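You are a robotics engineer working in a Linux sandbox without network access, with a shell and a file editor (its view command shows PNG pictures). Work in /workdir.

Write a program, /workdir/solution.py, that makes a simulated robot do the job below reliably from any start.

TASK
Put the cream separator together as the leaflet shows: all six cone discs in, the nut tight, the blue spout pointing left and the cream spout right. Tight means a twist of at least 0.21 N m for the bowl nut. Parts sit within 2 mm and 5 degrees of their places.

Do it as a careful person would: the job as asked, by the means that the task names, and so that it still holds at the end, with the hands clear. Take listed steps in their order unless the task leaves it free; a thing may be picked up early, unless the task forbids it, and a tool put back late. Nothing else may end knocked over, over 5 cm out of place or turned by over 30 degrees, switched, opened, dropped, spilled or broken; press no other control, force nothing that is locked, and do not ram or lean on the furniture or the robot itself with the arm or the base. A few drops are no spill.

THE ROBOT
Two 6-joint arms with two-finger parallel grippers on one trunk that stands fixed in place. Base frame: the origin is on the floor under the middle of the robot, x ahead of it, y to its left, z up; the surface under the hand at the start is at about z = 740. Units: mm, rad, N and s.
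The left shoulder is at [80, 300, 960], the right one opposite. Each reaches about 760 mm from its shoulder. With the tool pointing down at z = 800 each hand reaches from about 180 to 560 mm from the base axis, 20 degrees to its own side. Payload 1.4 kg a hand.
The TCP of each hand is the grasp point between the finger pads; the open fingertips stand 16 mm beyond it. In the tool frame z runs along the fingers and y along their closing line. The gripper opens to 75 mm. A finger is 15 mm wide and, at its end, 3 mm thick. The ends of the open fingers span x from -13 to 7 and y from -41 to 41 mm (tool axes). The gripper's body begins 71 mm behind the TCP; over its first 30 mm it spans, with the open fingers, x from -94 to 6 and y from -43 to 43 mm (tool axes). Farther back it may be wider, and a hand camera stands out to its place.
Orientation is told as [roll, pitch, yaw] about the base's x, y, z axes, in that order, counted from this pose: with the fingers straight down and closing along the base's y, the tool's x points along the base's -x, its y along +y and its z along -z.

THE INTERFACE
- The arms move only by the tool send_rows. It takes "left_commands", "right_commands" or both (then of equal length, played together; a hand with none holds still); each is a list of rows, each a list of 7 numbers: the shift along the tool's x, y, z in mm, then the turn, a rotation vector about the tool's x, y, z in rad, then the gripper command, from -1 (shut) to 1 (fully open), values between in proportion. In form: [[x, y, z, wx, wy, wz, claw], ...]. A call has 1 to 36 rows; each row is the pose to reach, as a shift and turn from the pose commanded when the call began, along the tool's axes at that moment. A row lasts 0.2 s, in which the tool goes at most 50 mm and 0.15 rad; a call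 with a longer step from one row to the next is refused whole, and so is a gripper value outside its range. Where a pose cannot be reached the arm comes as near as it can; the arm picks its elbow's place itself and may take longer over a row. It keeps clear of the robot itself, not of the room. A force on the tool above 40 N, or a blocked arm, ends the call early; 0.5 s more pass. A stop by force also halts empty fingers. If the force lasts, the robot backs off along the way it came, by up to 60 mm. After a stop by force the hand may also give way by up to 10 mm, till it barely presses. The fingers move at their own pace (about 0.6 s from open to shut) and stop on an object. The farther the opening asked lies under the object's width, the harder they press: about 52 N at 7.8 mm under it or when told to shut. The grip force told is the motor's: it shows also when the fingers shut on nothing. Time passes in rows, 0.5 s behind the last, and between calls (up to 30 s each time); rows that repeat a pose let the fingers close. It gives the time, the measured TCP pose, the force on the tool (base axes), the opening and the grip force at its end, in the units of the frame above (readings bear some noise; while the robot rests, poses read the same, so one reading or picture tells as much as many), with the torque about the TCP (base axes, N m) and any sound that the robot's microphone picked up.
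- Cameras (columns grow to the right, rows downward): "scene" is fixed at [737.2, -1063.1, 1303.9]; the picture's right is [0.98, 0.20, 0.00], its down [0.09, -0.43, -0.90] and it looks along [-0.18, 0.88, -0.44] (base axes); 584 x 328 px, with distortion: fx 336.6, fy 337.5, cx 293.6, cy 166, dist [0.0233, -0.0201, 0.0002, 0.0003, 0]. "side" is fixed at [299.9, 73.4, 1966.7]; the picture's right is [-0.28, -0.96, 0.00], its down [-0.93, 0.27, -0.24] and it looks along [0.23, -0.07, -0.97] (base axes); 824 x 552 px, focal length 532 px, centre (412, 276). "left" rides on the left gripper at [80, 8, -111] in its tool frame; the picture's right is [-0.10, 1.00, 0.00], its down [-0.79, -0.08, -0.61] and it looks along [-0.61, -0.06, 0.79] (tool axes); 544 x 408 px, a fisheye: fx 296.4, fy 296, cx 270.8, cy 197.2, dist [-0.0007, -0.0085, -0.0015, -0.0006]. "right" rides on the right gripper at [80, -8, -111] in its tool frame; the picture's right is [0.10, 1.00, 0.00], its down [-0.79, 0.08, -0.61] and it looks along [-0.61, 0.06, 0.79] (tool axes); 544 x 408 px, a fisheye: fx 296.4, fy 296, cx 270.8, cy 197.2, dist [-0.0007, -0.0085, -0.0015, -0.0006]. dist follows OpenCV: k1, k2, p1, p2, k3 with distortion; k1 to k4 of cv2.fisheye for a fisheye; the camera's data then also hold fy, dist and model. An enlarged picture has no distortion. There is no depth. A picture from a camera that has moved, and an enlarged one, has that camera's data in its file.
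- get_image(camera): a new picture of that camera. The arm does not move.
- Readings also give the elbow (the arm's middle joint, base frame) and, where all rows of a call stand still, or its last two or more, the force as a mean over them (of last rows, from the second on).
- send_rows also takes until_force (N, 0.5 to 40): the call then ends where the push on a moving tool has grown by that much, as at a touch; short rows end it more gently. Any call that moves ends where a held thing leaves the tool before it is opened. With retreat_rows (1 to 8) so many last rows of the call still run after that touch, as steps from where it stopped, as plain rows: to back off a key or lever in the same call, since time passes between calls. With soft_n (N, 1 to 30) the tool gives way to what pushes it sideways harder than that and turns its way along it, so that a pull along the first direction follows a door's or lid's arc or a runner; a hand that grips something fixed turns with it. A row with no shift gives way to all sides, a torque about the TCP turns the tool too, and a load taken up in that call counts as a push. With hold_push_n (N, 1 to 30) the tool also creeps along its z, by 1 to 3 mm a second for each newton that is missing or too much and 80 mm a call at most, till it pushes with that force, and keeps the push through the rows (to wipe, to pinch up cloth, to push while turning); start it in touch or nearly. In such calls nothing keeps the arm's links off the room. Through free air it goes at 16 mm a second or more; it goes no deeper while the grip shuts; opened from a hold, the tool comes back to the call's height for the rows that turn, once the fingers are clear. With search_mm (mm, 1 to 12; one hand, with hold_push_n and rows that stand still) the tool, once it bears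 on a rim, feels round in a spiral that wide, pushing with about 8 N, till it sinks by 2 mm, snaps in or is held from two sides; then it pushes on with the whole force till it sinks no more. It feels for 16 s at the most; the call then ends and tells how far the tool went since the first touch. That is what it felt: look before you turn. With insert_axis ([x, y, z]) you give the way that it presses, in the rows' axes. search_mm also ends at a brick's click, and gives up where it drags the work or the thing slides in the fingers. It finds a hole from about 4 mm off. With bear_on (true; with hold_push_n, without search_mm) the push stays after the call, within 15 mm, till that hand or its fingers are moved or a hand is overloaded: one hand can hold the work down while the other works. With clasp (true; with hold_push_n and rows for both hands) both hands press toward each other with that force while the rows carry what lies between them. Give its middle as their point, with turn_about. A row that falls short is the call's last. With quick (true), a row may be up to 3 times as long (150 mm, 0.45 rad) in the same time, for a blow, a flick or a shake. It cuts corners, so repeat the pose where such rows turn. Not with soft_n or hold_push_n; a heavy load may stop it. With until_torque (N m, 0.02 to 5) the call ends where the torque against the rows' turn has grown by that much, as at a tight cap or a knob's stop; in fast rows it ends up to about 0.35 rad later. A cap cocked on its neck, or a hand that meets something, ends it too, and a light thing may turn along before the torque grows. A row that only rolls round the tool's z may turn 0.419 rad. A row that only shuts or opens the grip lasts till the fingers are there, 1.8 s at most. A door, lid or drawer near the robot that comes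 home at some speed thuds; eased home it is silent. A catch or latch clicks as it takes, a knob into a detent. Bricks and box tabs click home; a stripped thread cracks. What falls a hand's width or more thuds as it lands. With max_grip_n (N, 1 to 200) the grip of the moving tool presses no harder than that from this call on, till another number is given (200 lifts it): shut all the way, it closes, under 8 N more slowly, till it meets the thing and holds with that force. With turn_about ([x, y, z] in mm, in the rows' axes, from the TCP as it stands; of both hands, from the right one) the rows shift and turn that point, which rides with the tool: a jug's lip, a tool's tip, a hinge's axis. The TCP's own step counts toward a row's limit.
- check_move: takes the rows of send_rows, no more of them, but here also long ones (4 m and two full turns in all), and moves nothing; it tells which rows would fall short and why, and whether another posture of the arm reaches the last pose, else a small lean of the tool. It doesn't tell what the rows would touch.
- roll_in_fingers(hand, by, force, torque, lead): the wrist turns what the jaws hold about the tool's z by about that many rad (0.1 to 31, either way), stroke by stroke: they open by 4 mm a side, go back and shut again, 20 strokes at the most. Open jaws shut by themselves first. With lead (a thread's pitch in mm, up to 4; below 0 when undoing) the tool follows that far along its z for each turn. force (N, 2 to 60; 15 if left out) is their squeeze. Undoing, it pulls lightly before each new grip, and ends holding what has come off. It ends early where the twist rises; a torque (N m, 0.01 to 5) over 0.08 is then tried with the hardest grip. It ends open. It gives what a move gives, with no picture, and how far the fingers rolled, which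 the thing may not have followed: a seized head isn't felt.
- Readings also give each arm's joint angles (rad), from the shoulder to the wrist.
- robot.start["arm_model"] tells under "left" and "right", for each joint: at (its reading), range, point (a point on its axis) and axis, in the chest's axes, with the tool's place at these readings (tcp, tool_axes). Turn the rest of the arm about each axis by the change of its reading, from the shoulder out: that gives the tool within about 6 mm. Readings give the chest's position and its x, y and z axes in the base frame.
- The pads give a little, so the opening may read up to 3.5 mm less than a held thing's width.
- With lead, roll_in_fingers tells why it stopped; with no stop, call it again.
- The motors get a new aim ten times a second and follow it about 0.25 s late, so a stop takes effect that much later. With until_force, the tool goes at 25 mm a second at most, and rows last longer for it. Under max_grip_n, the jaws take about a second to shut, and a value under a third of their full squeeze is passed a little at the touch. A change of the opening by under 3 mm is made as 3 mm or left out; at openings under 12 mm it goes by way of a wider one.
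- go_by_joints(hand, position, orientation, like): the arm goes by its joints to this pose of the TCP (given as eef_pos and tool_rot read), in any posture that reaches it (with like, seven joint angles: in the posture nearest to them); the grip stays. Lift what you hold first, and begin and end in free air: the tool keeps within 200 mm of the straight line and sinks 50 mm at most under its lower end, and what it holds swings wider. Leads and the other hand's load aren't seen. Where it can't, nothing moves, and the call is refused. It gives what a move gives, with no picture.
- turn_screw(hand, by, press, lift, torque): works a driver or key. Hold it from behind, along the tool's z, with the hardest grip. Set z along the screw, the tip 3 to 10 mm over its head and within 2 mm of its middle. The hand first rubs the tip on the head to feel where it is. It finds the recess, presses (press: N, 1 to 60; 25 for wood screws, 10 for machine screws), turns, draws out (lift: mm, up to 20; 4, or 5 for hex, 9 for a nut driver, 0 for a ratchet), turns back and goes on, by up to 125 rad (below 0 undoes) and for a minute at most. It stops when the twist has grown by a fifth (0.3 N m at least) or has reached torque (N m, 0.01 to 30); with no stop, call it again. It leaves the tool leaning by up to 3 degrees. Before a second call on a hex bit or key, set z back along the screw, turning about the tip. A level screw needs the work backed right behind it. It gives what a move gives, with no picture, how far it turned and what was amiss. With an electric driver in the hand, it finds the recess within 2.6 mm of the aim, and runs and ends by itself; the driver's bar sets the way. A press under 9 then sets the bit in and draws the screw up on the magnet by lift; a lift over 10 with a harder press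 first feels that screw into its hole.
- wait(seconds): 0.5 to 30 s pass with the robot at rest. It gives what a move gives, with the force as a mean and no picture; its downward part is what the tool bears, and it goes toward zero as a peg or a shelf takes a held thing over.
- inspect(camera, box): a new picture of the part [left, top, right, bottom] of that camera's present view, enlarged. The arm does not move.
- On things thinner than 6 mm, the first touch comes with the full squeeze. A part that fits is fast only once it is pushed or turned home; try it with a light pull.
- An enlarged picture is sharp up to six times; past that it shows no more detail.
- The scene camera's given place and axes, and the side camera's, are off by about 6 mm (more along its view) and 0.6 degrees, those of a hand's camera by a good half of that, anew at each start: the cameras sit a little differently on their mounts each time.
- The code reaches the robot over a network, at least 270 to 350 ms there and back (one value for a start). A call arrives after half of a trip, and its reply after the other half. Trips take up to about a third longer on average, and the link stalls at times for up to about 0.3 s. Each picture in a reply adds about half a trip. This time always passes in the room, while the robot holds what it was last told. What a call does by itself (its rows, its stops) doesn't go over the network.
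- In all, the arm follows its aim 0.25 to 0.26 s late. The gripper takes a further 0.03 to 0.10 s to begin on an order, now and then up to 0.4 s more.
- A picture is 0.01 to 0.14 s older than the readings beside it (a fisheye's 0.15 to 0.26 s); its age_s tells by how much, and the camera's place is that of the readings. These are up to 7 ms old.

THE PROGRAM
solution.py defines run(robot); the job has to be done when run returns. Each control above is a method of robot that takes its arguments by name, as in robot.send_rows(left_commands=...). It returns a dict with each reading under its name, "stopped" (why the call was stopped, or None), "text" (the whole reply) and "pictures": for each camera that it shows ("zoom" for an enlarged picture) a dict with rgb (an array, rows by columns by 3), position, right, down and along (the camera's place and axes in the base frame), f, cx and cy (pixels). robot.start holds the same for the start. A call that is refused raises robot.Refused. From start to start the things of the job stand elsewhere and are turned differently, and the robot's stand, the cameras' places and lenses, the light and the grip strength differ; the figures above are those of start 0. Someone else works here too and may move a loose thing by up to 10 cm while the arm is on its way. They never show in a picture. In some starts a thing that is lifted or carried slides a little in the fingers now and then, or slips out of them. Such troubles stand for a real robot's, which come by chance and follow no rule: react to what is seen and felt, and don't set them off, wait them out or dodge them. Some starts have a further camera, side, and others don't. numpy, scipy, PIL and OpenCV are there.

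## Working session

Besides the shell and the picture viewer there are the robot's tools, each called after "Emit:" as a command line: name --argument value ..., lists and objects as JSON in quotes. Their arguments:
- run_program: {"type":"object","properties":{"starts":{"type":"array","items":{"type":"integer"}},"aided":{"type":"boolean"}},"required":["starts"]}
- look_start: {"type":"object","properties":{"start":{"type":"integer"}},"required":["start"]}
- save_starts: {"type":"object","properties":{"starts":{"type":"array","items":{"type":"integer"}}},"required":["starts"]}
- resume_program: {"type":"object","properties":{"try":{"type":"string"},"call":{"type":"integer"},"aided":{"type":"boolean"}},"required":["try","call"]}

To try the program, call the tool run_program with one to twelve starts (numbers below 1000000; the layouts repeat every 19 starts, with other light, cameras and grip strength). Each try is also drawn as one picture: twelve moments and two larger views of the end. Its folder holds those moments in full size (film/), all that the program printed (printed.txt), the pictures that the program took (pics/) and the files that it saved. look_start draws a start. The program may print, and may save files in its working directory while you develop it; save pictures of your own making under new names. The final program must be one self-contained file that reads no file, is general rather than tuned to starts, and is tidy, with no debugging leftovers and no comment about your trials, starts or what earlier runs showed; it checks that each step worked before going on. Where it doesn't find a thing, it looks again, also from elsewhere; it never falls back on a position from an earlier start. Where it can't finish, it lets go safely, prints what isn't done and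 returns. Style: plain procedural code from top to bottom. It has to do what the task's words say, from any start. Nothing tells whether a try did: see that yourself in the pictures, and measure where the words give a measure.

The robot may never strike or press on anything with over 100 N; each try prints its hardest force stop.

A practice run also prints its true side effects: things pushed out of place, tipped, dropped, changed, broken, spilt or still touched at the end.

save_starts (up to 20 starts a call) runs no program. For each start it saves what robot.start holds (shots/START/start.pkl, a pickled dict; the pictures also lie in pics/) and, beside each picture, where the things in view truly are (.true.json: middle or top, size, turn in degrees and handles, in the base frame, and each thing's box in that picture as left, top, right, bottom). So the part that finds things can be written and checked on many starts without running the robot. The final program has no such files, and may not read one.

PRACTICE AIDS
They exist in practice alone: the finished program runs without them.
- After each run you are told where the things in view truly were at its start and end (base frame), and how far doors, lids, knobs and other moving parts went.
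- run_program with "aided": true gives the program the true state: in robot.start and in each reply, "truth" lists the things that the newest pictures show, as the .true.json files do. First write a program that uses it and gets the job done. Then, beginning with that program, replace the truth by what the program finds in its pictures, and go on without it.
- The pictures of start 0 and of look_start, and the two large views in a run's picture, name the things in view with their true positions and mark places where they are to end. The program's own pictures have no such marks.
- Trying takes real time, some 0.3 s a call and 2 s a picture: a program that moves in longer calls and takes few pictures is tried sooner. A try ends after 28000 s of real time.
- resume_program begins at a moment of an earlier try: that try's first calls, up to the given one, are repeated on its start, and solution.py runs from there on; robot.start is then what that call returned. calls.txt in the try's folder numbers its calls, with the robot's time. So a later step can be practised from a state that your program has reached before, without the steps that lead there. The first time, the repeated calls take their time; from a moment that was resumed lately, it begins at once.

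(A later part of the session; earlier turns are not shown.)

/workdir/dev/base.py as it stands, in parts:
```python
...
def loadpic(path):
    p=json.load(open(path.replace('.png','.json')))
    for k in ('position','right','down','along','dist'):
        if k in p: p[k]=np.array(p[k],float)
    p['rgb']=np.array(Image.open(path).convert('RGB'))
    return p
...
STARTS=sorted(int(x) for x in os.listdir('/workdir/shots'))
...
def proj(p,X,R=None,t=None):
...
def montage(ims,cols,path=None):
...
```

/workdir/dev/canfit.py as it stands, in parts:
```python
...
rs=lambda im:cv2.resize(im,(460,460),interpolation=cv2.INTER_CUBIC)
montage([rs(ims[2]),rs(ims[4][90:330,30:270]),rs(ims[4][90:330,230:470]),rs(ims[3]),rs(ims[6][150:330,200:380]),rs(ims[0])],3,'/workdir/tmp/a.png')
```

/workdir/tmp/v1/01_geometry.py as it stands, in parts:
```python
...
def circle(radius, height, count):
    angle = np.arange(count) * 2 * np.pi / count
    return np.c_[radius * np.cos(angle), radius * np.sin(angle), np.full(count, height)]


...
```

```bash
cd /workdir && f(){ sed -E 's/ +/ /g; s/hood [^|]*\| //; s/necked disc [^|]*\| //' | cut -c1-150; }; echo == 33; sed -n '5,400p' runs/029_start33/trace.txt | grep -v "base fit" | f | head -75; echo == 36; awk '/> tighten/{f=1} f' runs/029_start36/trace.txt | grep -v "hood fit" | f | tail -32
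```

```text
== 33
[16] CHECKPOINT ring clock 37
[16] > fit ring
[16] PLAN ring left tilt 50 head -40 cost 3.8 spot None slack 329
[16] > take left ring <[-27. -22. 12.] y140>
[18] see#1 l w ring fit 0.95 OK at [400.8 333.2 760. ] axis [-0.4 0.1] inno [1.4 0.1 1.8]
[20] see#2 l z ring fit 0.95 OK at [400.8 333.5 759.9] axis [-0.6 0.1] inno [ 0.6 -0.5 -0.1]
[22] gripped l tcp [373.8 311.4 771. ] open 4.1 F [-0.6 -0.6 0.6] M [ 2. 2. -3.]
[24] see#3 l z ring fit 0.91 OK at [401.3 333.5 802.2] axis [-3.5 -2.4] inno [-0.3 1.9 -0.1]
[24] < take True
[24] > set_on left ring
[27] see#4 l z ring fit 0.93 OK at [ 596.4 -100.7 945.1] axis [-3.8 3.3] inno [ 0.2 -0. 0.5]
[32] see#6 l z ring fit 0.94 OK at [ 595.2 -102. 882.9] axis [-0.3 0.1] inno [ 0. -0. 0.1]
[35] lowered True to 124 is 124.7 off [0.3 0.5] lean 0.2 l tcp [ 568.1 -121.8 877.2] open 4.1 F [ 1.8 -1.2 1.1] M [4. 4. 2.]
[39] see#9 l z ring fit 0.83 OK at [ 593.7 -101.6 848.8] axis [-0.6 0.3] inno [-0.9 0.3 -1. ]
[39] SITS ring True [ -0.7 -0.1 108. ] lean 0.2 yaw 0.0
[39] TRUTH ring [ 594. -100.] z848 t0 axis [ 594.7 -101.6 848.7]
[39] < fit True
[39] CHECKPOINT disc 1 clock 113
[39] > fit disc 1
[39] PLAN disc 1 right tilt 45 head 60 cost 0.7 spot None slack 39
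[39] > take right disc 1 <[-3. -5. 9.] y-120>
[44] see#10 r w disc 1 fit 0.77 OK at [400. 246.5 762.6] axis [-0.4 -0.1] inno [5.2 9. 0.9]
[46] see#11 r z disc 1 fit 0.85 OK at [399.8 246.6 762.5] axis [-0.6 -0.5] inno [0.7 1.2 0.1]
[51] gripped r tcp [395.5 241. 769.5] open 58.0 F [1.6 2.7 0.8] M [-1. 3. 2.]
[53] see#12 r z disc 1 fit 0.93 OK at [398.2 246.7 803. ] axis [ 4. -4.2] inno [ 1.2 1.8 -0.1]
[53] < take True
[53] > set_on right disc 1
[56] see#13 r z disc 1 fit 0.80 OK at [593.2 -99.5 941.6] axis [ 0.1 -0.1] inno [ 0. -0. 0.8]
[60] see#15 r z disc 1 fit 0.80 OK at [ 595.7 -100.4 922.7] axis [-0.6 -0.4] inno [0. 0. 0.3]
[63] wiggled True r tcp [ 586.5 -105.8 914.7] open 58.0 F [ 0.6 -0.6 0.3] M [-4. 1. 0.]
[64] lowered True to 162 is 162.6 off [0.1 0.8] lean 0.2 r tcp [ 587.8 -105.1 909. ] open 58.0 F [2. 1.7 0.8] M [-2. 4. 5.]
[65] lowered True to 120 is 124.4 off [0.6 1.9] lean 0.4 r tcp [ 588.5 -104.1 870.6] open 58.0 F [-0.9 -0.1 1.3] M [ 8. 10. 5.]
[69] see#18 r z disc 1 fit 0.80 OK at [ 594.3 -102.3 856. ] axis [-3. 2.7] inno [-0.8 1.3 -1.1]
[69] SITS disc 1 False [ -0. -0.6 115.2] lean 3.6 yaw -29.8
[69] TRUTH disc [ 595. -100.] z852 t4 axis [ 594.5 -101.6 854.7]
[69] PLAN disc 1 right tilt 48 head 20 cost 0.6 spot None slack 116
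[69] > take right disc 1 <[-4. -5. 9.] y-130>
[71] see#19 r w disc 1 fit 0.78 OK at [ 595.2 -100.2 857.4] axis [-3.4 3.1] inno [1.6 2.2 1.6]
[73] see#20 r z disc 1 fit 0.80 OK at [ 595.5 -100.1 857. ] axis [-3. 3.1] inno [ 0. -0.9 0.7]
[78] gripped r tcp [ 593.4 -102.5 869.2] open 58.6 F [-0.6 -0.4 1.4] M [-2. -2. 1.]
[79] STOPPED stopped in row 8 (right hand): the held thing left the tool; the commanded pose is now the measured one
[80] < take False
[80] > find_again disc 1
[94] > find_missing (..,..,..,..)
[94] < find_again True
[94] PLAN disc 1 left tilt 45 head -80 cost 4.1 spot None slack 104
[94] > take left disc 1 <[-1. 6. 16.] y100>
[97] see#21 l w disc 1 fit 0.36 NO at [499. 288.8 739.4] axis [0.6 0.3] inno [-3.7 -0.3 -1.2]
[97] < take False
[97] > find_again disc 1
[110] > find_missing (..,..,..,..)
[110] < find_again True
[110] PLAN disc 1 left tilt 45 head -80 cost 3.3 spot None slack 103
[110] > take left disc 1 <[-1. 6. 16.] y100>
[113] see#22 l w disc 1 fit 0.64 OK at [494.1 298.2 738.7] axis [-1. -0.4] inno [ -8.4 -2.1 -10.6]
[115] see#23 l z disc 1 fit 0.20 NO at [494.2 297.9 738.6] axis [-0.6 -0.2] inno [ 0.1 -0. 0.2]
[120] gripped l tcp [502.9 298.2 764.7] open 0.0 F [1.2 0.3 5.2] M [-6. 6. 1.]
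[123] < take False
[123] PLAN disc 1 left tilt 45 head -80 cost 2.8 spot None slack 109
[123] > take left disc 1 <[-1. 6. 16.] y100>
[125] see#24 l w disc 1 fit 0.73 OK at [495.6 301. 740.8] axis [-3.6 -3. ] inno [ 2.4 1.8 -3.5]
[127] see#25 l z disc 1 fit 0.00 NO at [497.3 300.1 743.4] axis [-3.4 -3.3] inno [1.7 2.6 0.7]
[132] gripped l tcp [499.2 300.5 765. ] open 0.0 F [-1.9 0.4 5. ] M [-6. 7. 1.]
[135] < take False
[135] PLAN disc 1 left tilt 45 head -79 cost 2.7 spot None slack 110
[135] > take left disc 1 <[-1. 6. 16.] y100>
[137] see#26 l w disc 1 fit 0.72 OK at [498.2 301.1 737.7] axis [-3.4 -4.3] inno [ 2.8 -3.4 0.6]
[139] see#27 l z disc 1 fit 0.84 OK at [500.3 305.4 741.9] axis [-4.3 -6.2] inno [ 6. 5.4 -5.5]
[144] gripped l tcp [499.4 304.3 763.8] open 0.0 F [-2.1 -1.7 3.6] M [3. 9. 5.]
[147] < take False
[147] PLAN disc 1 left tilt 45 head -69 cost 2.9 spot None slack 128
[147] > take left disc 1 <[-2. 6. 16.] y110>
[149] see#28 l w disc 1 fit 0.51 OK at [497.8 309. 751.6] axis [-4.2 -7.3] inno [-0.8 9.7 -6.4]
[151] see#29 l z disc 1 fit 0.00 NO at [497.8 308.9 751.5] axis [-4.2 -7.3] inno [0. 0. 0.]
[153] gripped l tcp [501.7 311.1 770.9] open 0.0 F [ 0.8 -0.3 0.8] M [-2. -6. -4.]
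== 36
[291] gripped r tcp [ 595.9 -203.1 941.8] open 28.8 F [-2.3 1.9 0.4] M [6. 0. 0.]
[292] stroke True r tcp [ 593.3 -193.1 936.2] open 26.9 F [-2.8 -2.3 0.6] M [ 9. -9. 13.]
[298] gripped r tcp [ 595.9 -202.6 940.7] open 27.2 F [-2.4 1.5 -0.4] M [ -2. -10. 2.]
[299] stroke True r tcp [ 596. -194.9 935.4] open 26.9 F [-2.5 -3.2 -0.1] M [ 10. -12. 10.]
[305] gripped r tcp [ 595.4 -204. 940.3] open 28.3 F [2.2 0. 0.2] M [2. 4. 2.]
[306] stroke True r tcp [ 594.2 -193.7 934.4] open 27.2 F [-2.5 -2.1 1.2] M [ 10. -10. 8.]
[312] gripped r tcp [ 595.2 -203.5 938.3] open 28.3 F [ 2.6 -0.3 0.7] M [-1. -2. 2.]
[313] stroke True r tcp [ 593.6 -192.7 932.6] open 27.2 F [-3.6 -3.3 0.4] M [ 7. -19. 2.]
[316] see#125 r z nut fit 0.74 OK at [ 597.2 -200.7 926.3] axis [-0.5 0.3] inno [ 0. -0.2 1.6]
[320] gripped r tcp [ 595.1 -202.9 936.3] open 28.3 F [-1.1 0.2 0.7] M [ 2. -14. 1.]
[321] stroke True r tcp [ 594.4 -197.2 931. ] open 27.2 F [-1.4 -3.5 0.6] M [-11. -3. 4.]
[327] gripped r tcp [ 595.2 -202.9 938. ] open 27.2 F [-1.4 1.9 -1. ] M [ 9. -5. 7.]
[328] stroke True r tcp [ 596.1 -198.8 932.4] open 26.9 F [-0.8 -3.1 1.2] M [14. 3. 9.]
[334] gripped r tcp [ 595.6 -202.3 938.6] open 27.2 F [ 1.2 -0.3 1.8] M [-17. -2. -7.]
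[335] stroke True r tcp [ 596.2 -199.3 933.1] open 26.9 F [-1. -3.8 1.3] M [ 8. -5. 10.]
[341] gripped r tcp [ 595.1 -203. 934.6] open 27.4 F [-3.9 2.5 -0.1] M [-10. -21. 1.]
[342] stroke True r tcp [ 595.9 -198.6 929.5] open 27.2 F [-0.2 -4.7 -0.3] M [-5. 2. 1.]
[345] see#127 r z nut fit 0.70 OK at [ 596.5 -199.7 922.1] axis [0.8 0.3] inno [ 0.5 -0.8 -1. ]
[349] gripped r tcp [ 595.5 -203.2 932.9] open 28.3 F [-2.5 2.5 -0.2] M [ 5. -4. 6.]
[350] stroke True r tcp [ 595.6 -198.8 928.8] open 27.2 F [-1.5 -3.6 0. ] M [-7. 1. 5.]
[355] gripped r tcp [ 595.9 -202.9 936.8] open 28.0 F [ 0.9 -1.2 0.2] M [-6. 7. -2.]
[356] stroke True r tcp [ 596.4 -199.6 931.4] open 26.9 F [-1.3 -3.7 1.7] M [ 9. -3. 7.]
[362] gripped r tcp [ 596. -203.5 932.5] open 27.4 F [1.1 0.6 0.4] M [-9. -2. 4.]
[363] stroke True r tcp [ 596.6 -199.7 928.4] open 26.9 F [ 1.3 -3.2 0.8] M [-14. 14. 8.]
[369] gripped r tcp [ 595.9 -203.2 932.3] open 28.3 F [-2.6 0.9 0.3] M [ 4. -4. 2.]
[370] stroke True r tcp [ 596.5 -199.8 928.2] open 26.9 F [ 0.2 -4.5 0.2] M [-1. 3. 7.]
[373] see#129 r z nut fit 0.76 OK at [ 596.5 -199.8 919.3] axis [1. 0.7] inno [ 0.2 0.2 -0.6]
[377] gripped r tcp [ 594.7 -202.9 929.2] open 32.2 F [-2. 1.7 0.6] M [ 7. -3. 2.]
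[379] TRUTH [{'name': 'bowl nut', 'centre': [595.0, -200.0, 925.0], 'size': [30.0, 30.0, 12.0], 'yaw': 108.0, 'tilt': 0, 'foot_top_z': [919.0, 931.0]}
[379] < tighten False
[379] < fit False
[381] END clock 1076.0
```

View /workdir/runs/029_start33/film.png

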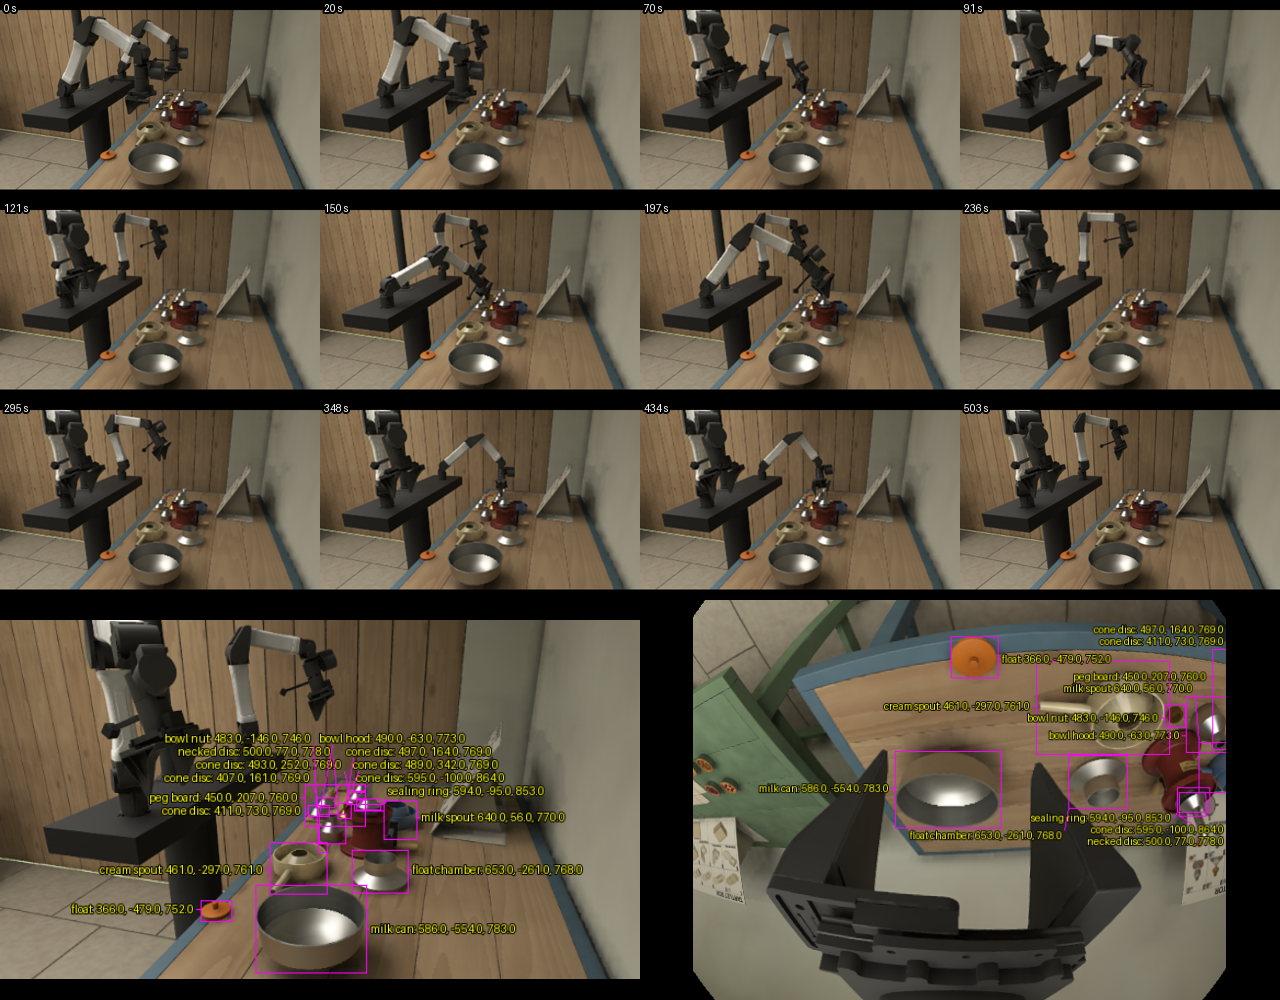

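```bash
cd /workdir && f(){ sed -E 's/ +/ /g; s/hood [^|]*\| //; s/necked disc [^|]*\| //; s/axis \[[^]]*\] inno/inno/' | cut -c1-140; }; for s in 26 34; do echo == $s; awk '/CHECKPOINT float/{f=1} f' runs/029_start$s/trace.txt | grep -v "chamber fit\|take\|set_on" | sed -E 's/TRUTH.*chamber/TRUTH chamber/' | f | head -22; done; echo == 37;  awk '/CHECKPOINT milk/{f=1} f' runs/029_start37/trace.txt | grep -E "PLAN|SITS|TRUTH|STOPP|SOUND|lowered|wigg|route|NO |False" | f | head -50
```

```text
== 26
[608] CHECKPOINT float clock 1647
[608] > fit float
[608] PLAN float right tilt 47 head -10 cost 23.2 spot None slack 261
[610] see#222 r w float fit 0.83 OK at [ 464. -417.3 740.1] inno [-1. 0.7 6.3]
[612] see#223 r z float fit 0.60 OK at [ 463.9 -417.7 740.7] inno [-0.8 1. 0.1]
[616] gripped r tcp [ 459.4 -416.9 769.8] open 10.8 F [ 1.3 -0.9 -0.2] M [ 3. 6. -1.]
[618] see#224 r z float fit 0.58 OK at [ 466.5 -418.7 782.3] inno [-0.1 -0.1 0.7]
[621] see#225 r z float fit 0.65 OK at [650.1 -48.1 982.2] inno [ 0.4 0.4 -0.7]
[627] lowered True to 198 is 200.7 off [2.4 1.8] lean 3.3 r tcp [641. -50.5 969. ] open 10.8 F [-1.8 0. 1. ] M [0. 6. 1.]
[632] see#228 r z float fit 0.76 OK at [646.1 -46.7 935.9] inno [ 2.9 -1.3 3.9]
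[632] SITS float False [ -1.1 2.3 197.8] lean 1.0 yaw 21.4
[632] TRUTH chamber [644. -49.] z912 t0 | float [643. -48.] z938 t0 | nut [645. -50.] z919 t0 y-36.0 axis [644.7 -50.3 937.9]
[632] PLAN float NONE
[632] < fit False
[633] END clock 1718.6
== 34
[647] CHECKPOINT float clock 1692
[647] > fit float
[647] PLAN float right tilt 47 head -10 cost 3.8 spot None slack 263
[649] see#222 r w float fit 0.83 OK at [ 483.5 -413.6 740. ] inno [-1.4 1.8 5.4]
[651] see#223 r z float fit 0.62 OK at [ 483.7 -413.1 740.4] inno [0.9 1. 0.4]
[653] gripped r tcp [ 481.6 -412.2 769.7] open 10.9 F [-0.7 -0.2 0.6] M [-2. -5. 1.]
[655] see#224 r z float fit 0.53 OK at [ 486.1 -412.6 782.9] inno [ 1. 0.8 -0.4]
[658] see#225 r z float fit 0.68 OK at [651.6 -45.9 984.1] inno [ 0.2 -0.6 2.1]
[662] see#227 r z float fit 0.65 OK at [647.2 -46.3 990.4] inno [-0.1 -0. -0.1]
[668] lowered True to 198 is 199.8 off [-0.1 -0. ] lean 0.3 r tcp [642.5 -51.9 969.4] open 10.9 F [-1.8 -0.3 -0.1] M [-1. 4. 0.]
[673] see#230 r z float fit 0.84 OK at [647.5 -45.4 934.9] inno [ 3.6 -2.5 4.9]
[673] SITS float False [ -2.2 2.4 197.7] lean 0.8 yaw 26.0
[673] TRUTH chamber [644. -49.] z912 t0 | float [640. -49.] z938 t0 | nut [645. -50.] z919 t0 y-13.0 axis [645.9 -49.7 938.3]
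[673] PLAN float NONE
[673] < fit False
[674] END clock 1764.4
== 37
[357] PLAN milk spout left tilt 45 head 15 cost 5.9 spot <[420. -80. 740.] y170> slack 33
[375] PLAN milk spout right tilt 45 head 30 cost 1.6 spot None slack 265
[388] STOPPED stopped in row 8 (right hand): the held thing left the tool; the commanded pose is now the measured one
[403] PLAN milk spout right tilt 45 head 78 cost 1.7 spot None slack 118
[423] lowered True to 97 is 100.7 off [0.8 0.9] lean 0.2 r tcp [ 595.1 -158.6 879.7] open 4.2 F [-1.8 -1.7 -0.8] M [ 4. -1. 6.]
[428] SITS milk spout False [ 2. 1.2 100. ] lean 0.1 yaw 88.7
[428] TRUTH milk spout [595.7 -99. ] z840 t0 y88.0 | nut [ 595. -100.] z919 t0 y-155.0 axis [ 596.3 -100.3 840.5]
[428] PLAN milk spout right tilt 45 head 19 cost 1.7 spot None slack 90
[444] lowered True to 97 is 100.2 off [ 1.1 -0.1] lean 0.3 r tcp [576.2 -45.7 879.3] open 4.2 F [1.8 1.2 1.4] M [-3. 13. -7.]
[449] SITS milk spout False [ 2.3 0.6 100.1] lean 0.1 yaw 88.9
[449] TRUTH milk spout [ 596.4 -100. ] z840 t0 y89.0 | nut [ 595. -100.] z919 t0 y-155.0 axis [ 596.4 -100.3 840.5]
[449] PLAN milk spout right tilt 45 head 49 cost 1.7 spot None slack 44
[474] lowered True to 97 is 100.3 off [0.5 0.3] lean 0.2 r tcp [ 639.5 -140.4 878.9] open 3.9 F [ 0.6 -0.2 0.8] M [-6. -2. 10.]
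[479] SITS milk spout False [ 1.5 1.5 100. ] lean 0.1 yaw 88.0
[479] TRUTH milk spout [595.7 -99. ] z840 t0 y88.0 | nut [ 595. -100.] z919 t0 y-155.0 axis [ 596.4 -100.2 840.6]
[479] PLAN milk spout right tilt 45 head 18 cost 1.6 spot None slack 89
[496] lowered True to 97 is 100.0 off [0.6 1.6] lean 0.4 r tcp [575.5 -44. 879.1] open 4.2 F [-0.4 -1.3 -0.7] M [0. 7. 5.]
[501] SITS milk spout False [ 2.4 0.3 100.1] lean 0.1 yaw 89.1
[501] TRUTH milk spout [ 596.4 -100. ] z840 t0 y89.0 | nut [ 595. -100.] z919 t0 y-155.0 axis [ 596.4 -100.2 840.6]
[501] PLAN milk spout right tilt 45 head 39 cost 1.7 spot None slack 63
[518] lowered True to 97 is 100.8 off [ 0.9 -0.8] lean 0.4 r tcp [ 631. -149.6 881.3] open 4.1 F [-3.4 -0.6 -0.6] M [-5. -4. 6.]
[523] SITS milk spout False [ 1.3 1.3 100.1] lean 0.1 yaw 86.1
[523] TRUTH milk spout [595.4 -98.9] z840 t0 y86.0 | nut [ 595. -100.] z919 t0 y-155.0 axis [ 596.4 -100.1 840.6]
[523] PLAN milk spout right tilt 45 head 16 cost 1.6 spot None slack 86
[542] lowered True to 97 is 100.3 off [0.9 0.4] lean 0.3 r tcp [575.4 -45.1 882. ] open 4.1 F [-1. -0.6 0.3] M [ 0. 7. -1.]
[547] SITS milk spout False [ 2.4 0.6 100.1] lean 0.1 yaw 89.6
[547] TRUTH milk spout [ 596.4 -100. ] z840 t0 y89.0 | nut [ 595. -100.] z919 t0 y-155.0 axis [ 596.4 -100.1 840.6]
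[547] PLAN milk spout right tilt 45 head 20 cost 1.7 spot None slack 93
[562] lowered True to 97 is 101.3 off [0.4 0.5] lean 0.1 r tcp [ 613.6 -156.4 881.7] open 4.2 F [-0.2 -1. 1.7] M [-4. 3. 9.]
[567] SITS milk spout False [ 2. 0.3 100.1] lean 0.1 yaw 87.6
[567] TRUTH milk spout [596.1 -99.9] z840 t0 y87.0 | nut [ 595. -100.] z919 t0 y-155.0 axis [ 596.4 -100.1 840.6]
[567] < fit False
```

```bash
cd /workdir && for s in 0 21 6 26 32 34 35 37; do echo "== $s: $(grep -c stroke runs/029_start$s/trace.txt) strokes; $(grep -E 'stroke|STOPPED.*torque|TRUTH.*bowl nut' runs/029_start$s/trace.txt | tail -6 | sed -E 's/ +/ /g; s/\[[0-9]+\] //; s/(l|r) tcp [^]]*\]//; s/STOPPED stopped in (row [0-9]+).*/\1/; s/F \[[^]]*\] //; s/TRUTH.*yaw.: ([-0-9.]+).*/yaw \1/' | tr '\n' ';')"; done; grep -h "STOPPED" runs/029_start0/trace.txt | head -3; grep -h SOUND runs/029*/trace.txt | cut -c1-120| sort | uniq -c | head; awk '/CHECKPOINT can/{f=1} f' runs/029_start21/trace.txt | grep -v "chamber fit" | sed -E 's/ +/ /g; s/TRUTH.*chamber/TRUTH chamber/' | cut -c1-140 | head -30
```

```text
== 0: 15 strokes; stroke True  open 27.0 M [ 15. -10. -4.];row 11;stroke False  open 27.3 M [ 5. -6. -15.];row 4;stroke False  open 27.0 M [ 10. -4. -10.];yaw 44.0;
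== 21: 15 strokes; stroke True  open 27.1 M [-3. 0. 3.];row 7;stroke False  open 28.1 M [ 9. -8. -4.];row 7;stroke False  open 27.1 M [ 3. -8. -24.];yaw 172.0;
== 6: 15 strokes; stroke True  open 29.0 M [ 15. -13. 1.];row 20;stroke False  open 27.1 M [ -4. 16. -13.];row 3;stroke False  open 27.1 M [ 14. -8. -12.];yaw -173.0;
== 26: 20 strokes; stroke True  open 27.0 M [-6. -1. 4.];row 17;stroke False  open 27.0 M [ 2. 13. -20.];row 5;stroke False  open 28.8 M [ 5. -10. -8.];yaw -36.0;
== 32: 17 strokes; stroke True  open 27.0 M [-7. -1. 6.];row 13;stroke False  open 27.0 M [ 6. 11. -14.];row 7;stroke False  open 27.0 M [ -4. -6. -15.];yaw 72.0;
== 34: 17 strokes; stroke True  open 27.1 M [4. 9. 3.];row 21;stroke False  open 27.1 M [ 14. 13. -18.];row 7;stroke False  open 27.1 M [ 3. -7. -7.];yaw -14.0;
== 35: 16 strokes; stroke True  open 28.9 M [-3. -2. 4.];row 24;stroke False  open 27.0 M [ 6. 8. -7.];row 8;stroke False  open 27.2 M [ 9. -20. -25.];yaw 20.0;
== 37: 15 strokes; stroke True  open 27.0 M [-3. 14. 5.];row 15;stroke False  open 27.2 M [ 4. 4. -2.];row 8;stroke False  open 27.0 M [ 13. -14. -7.];yaw -155.0;
[354]     STOPPED stopped in row 11 (right hand): the torque grew by the amount asked; the commanded pose is now the measured one
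[362]     STOPPED stopped in row 4 (right hand): the torque grew by the amount asked; the commanded pose is now the measured one
[603] CHECKPOINT can clock 1587
[603] > fit can
[603] PLAN can right tilt 60 head -14 cost 0.4 spot None slack 76
[603] > take right can <[14. 83. 79.] y-178>
[605] see#224 r w can fit 0.82 OK at [ 681.3 -537.9 743.2] axis [-0.7 0.1] inno [-0.6 3. 5.1]
[607] see#225 r z can fit 0.85 OK at [ 680.6 -537.6 743.8] axis [-0.6 0.2] inno [ 0.1 1.3 -1. ]
[612] gripped r tcp [ 696.8 -454.6 821. ] open 4.3 F [1. 0.1 0.8] M [ 0. 17. -8.]
[614] see#226 r z can fit 0.88 OK at [ 683.8 -536. 783.8] axis [-1.4 0.2] inno [ 2.3 -0.6 0.2]
[614] < take True
[614] > set_on right can
[615] STOPPED stopped in row 9 (right hand): the held thing left the tool; the commanded pose is now the measured one
[616] > find_again can
[630] > find_missing (..,..,..,..)
[630] < find_again True
[630] PLAN can right tilt 60 head -4 cost 0.4 spot None slack 89
[630] > take right can <[-0. 84. 79.] y-168>
[632] see#227 r w can fit 0.82 OK at [ 695.4 -449.6 742.9] axis [-0.6 0.1] inno [-1.2 3. 4. ]
[634] see#228 r z can fit 0.89 OK at [ 695.5 -449.2 743. ] axis [-0.5 0.1] inno [0.7 0.5 0.2]
[638] gripped r tcp [ 695. -365.4 823. ] open 4.6 F [-0.6 0.7 0.5] M [ 3. -5. -3.]
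[640] see#229 r z can fit 0.89 OK at [ 695.1 -450.1 782.5] axis [-1. 0.7] inno [ 0.2 0.6 -1.1]
[640] < take True
[640] > set_on right can
[643] see#230 r z can fit 0.88 OK at [ 594.8 -102.2 984.1] axis [-0.1 -0.2] inno [-0. 0.1 -0. ]
[646] see#232 r z can fit 0.88 OK at [ 594.4 -101.3 974.6] axis [0. 0.] inno [-0. 0. 0.]
[649] lowered True to 219 is 220.5 off [-0.2 -0.1] lean 0.1 r tcp [ 553.2 -29.2 1041.1] open 4.6 F [2.2 1.3 0.3] M [ 8. 13. -2.]
[653] see#235 r z can fit 0.88 OK at [ 592.3 -100.5 961.1] axis [-0.2 0.1] inno [ 2.2 -0.8 -0.7]
[653] SITS can False [ -2.5 1.2 221.8] lean 0.1 yaw 29.3
[653] TRUTH chamber [595. -99.] z912 t0 | float [ 594. -101.] z938 t0 | can [595. -99.] z960 t0 | nut [ 595. -100.] z919 t0 y172.0 axis [ 59
[653] PLAN can right tilt 69 head 12 cost 0.4 spot None slack 125
[653] > take right can <[-26. -80. 78.] y142>
```

```bash
cd /workdir && grep -c wiggled runs/029*/trace.txt | tr '\n' ' '; echo; grep -h "lowered.*to 162" runs/029*/trace.txt | sed -E 's/.*off \[ *([-0-9.]+) +([-0-9.]+) *\].*/\1 \2/' | awk '{n++; a+=$1; b+=$2; c+=$1*$1; d+=$2*$2} END{print n,a/n,b/n,sqrt(c/n),sqrt(d/n)}'; grep -h -A1 "wiggled" runs/029*/trace.txt | grep lowered | sed -E 's/.*to ([0-9]+) is.*/\1/' | sort | uniq -c | tr '\n' ' '; cd dev; python - <<'EOF'
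from base import *
ims=[]
for s in STARTS:
    f=f'/workdir/shots/{s}/pics/000_side.png'
    if os.path.exists(f) and s%19 in (17,13,1,0) and s%19 not in [k for k,_ in ims]:
        p=loadpic(f); im=p['rgb'].copy()
        for y in (-800,-600,600,700,800):
            for x in range(200,900,50):
                u=proj(p,[x,y,740]); cv2.circle(im,(int(u[0]),int(u[1])),2,(0,255,0),-1)
        cv2.putText(im,str(s%19),(5,20),0,0.7,(255,255,0),2); ims.append((s%19,cv2.resize(im,None,fx=0.8,fy=0.8)))
montage([i for _,i in ims],2,'/workdir/tmp/a.png')
EOF
```

```text
runs/029_start0/trace.txt:2 runs/029_start21/trace.txt:1 runs/029_start26/trace.txt:6 runs/029_start32/trace.txt:11 runs/029_start33/trace.txt:1 runs/029_start34/trace.txt:13 runs/029_start35/trace.txt:6 runs/029_start36/trace.txt:3 runs/029_start37/trace.txt:4 runs/029_start6/trace.txt:9 
68 0.113235 -0.260294 1.35674 0.908862
      4 115       2 132       3 133       1 136       4 140      22 162       6 169       4 219       3 97 
```

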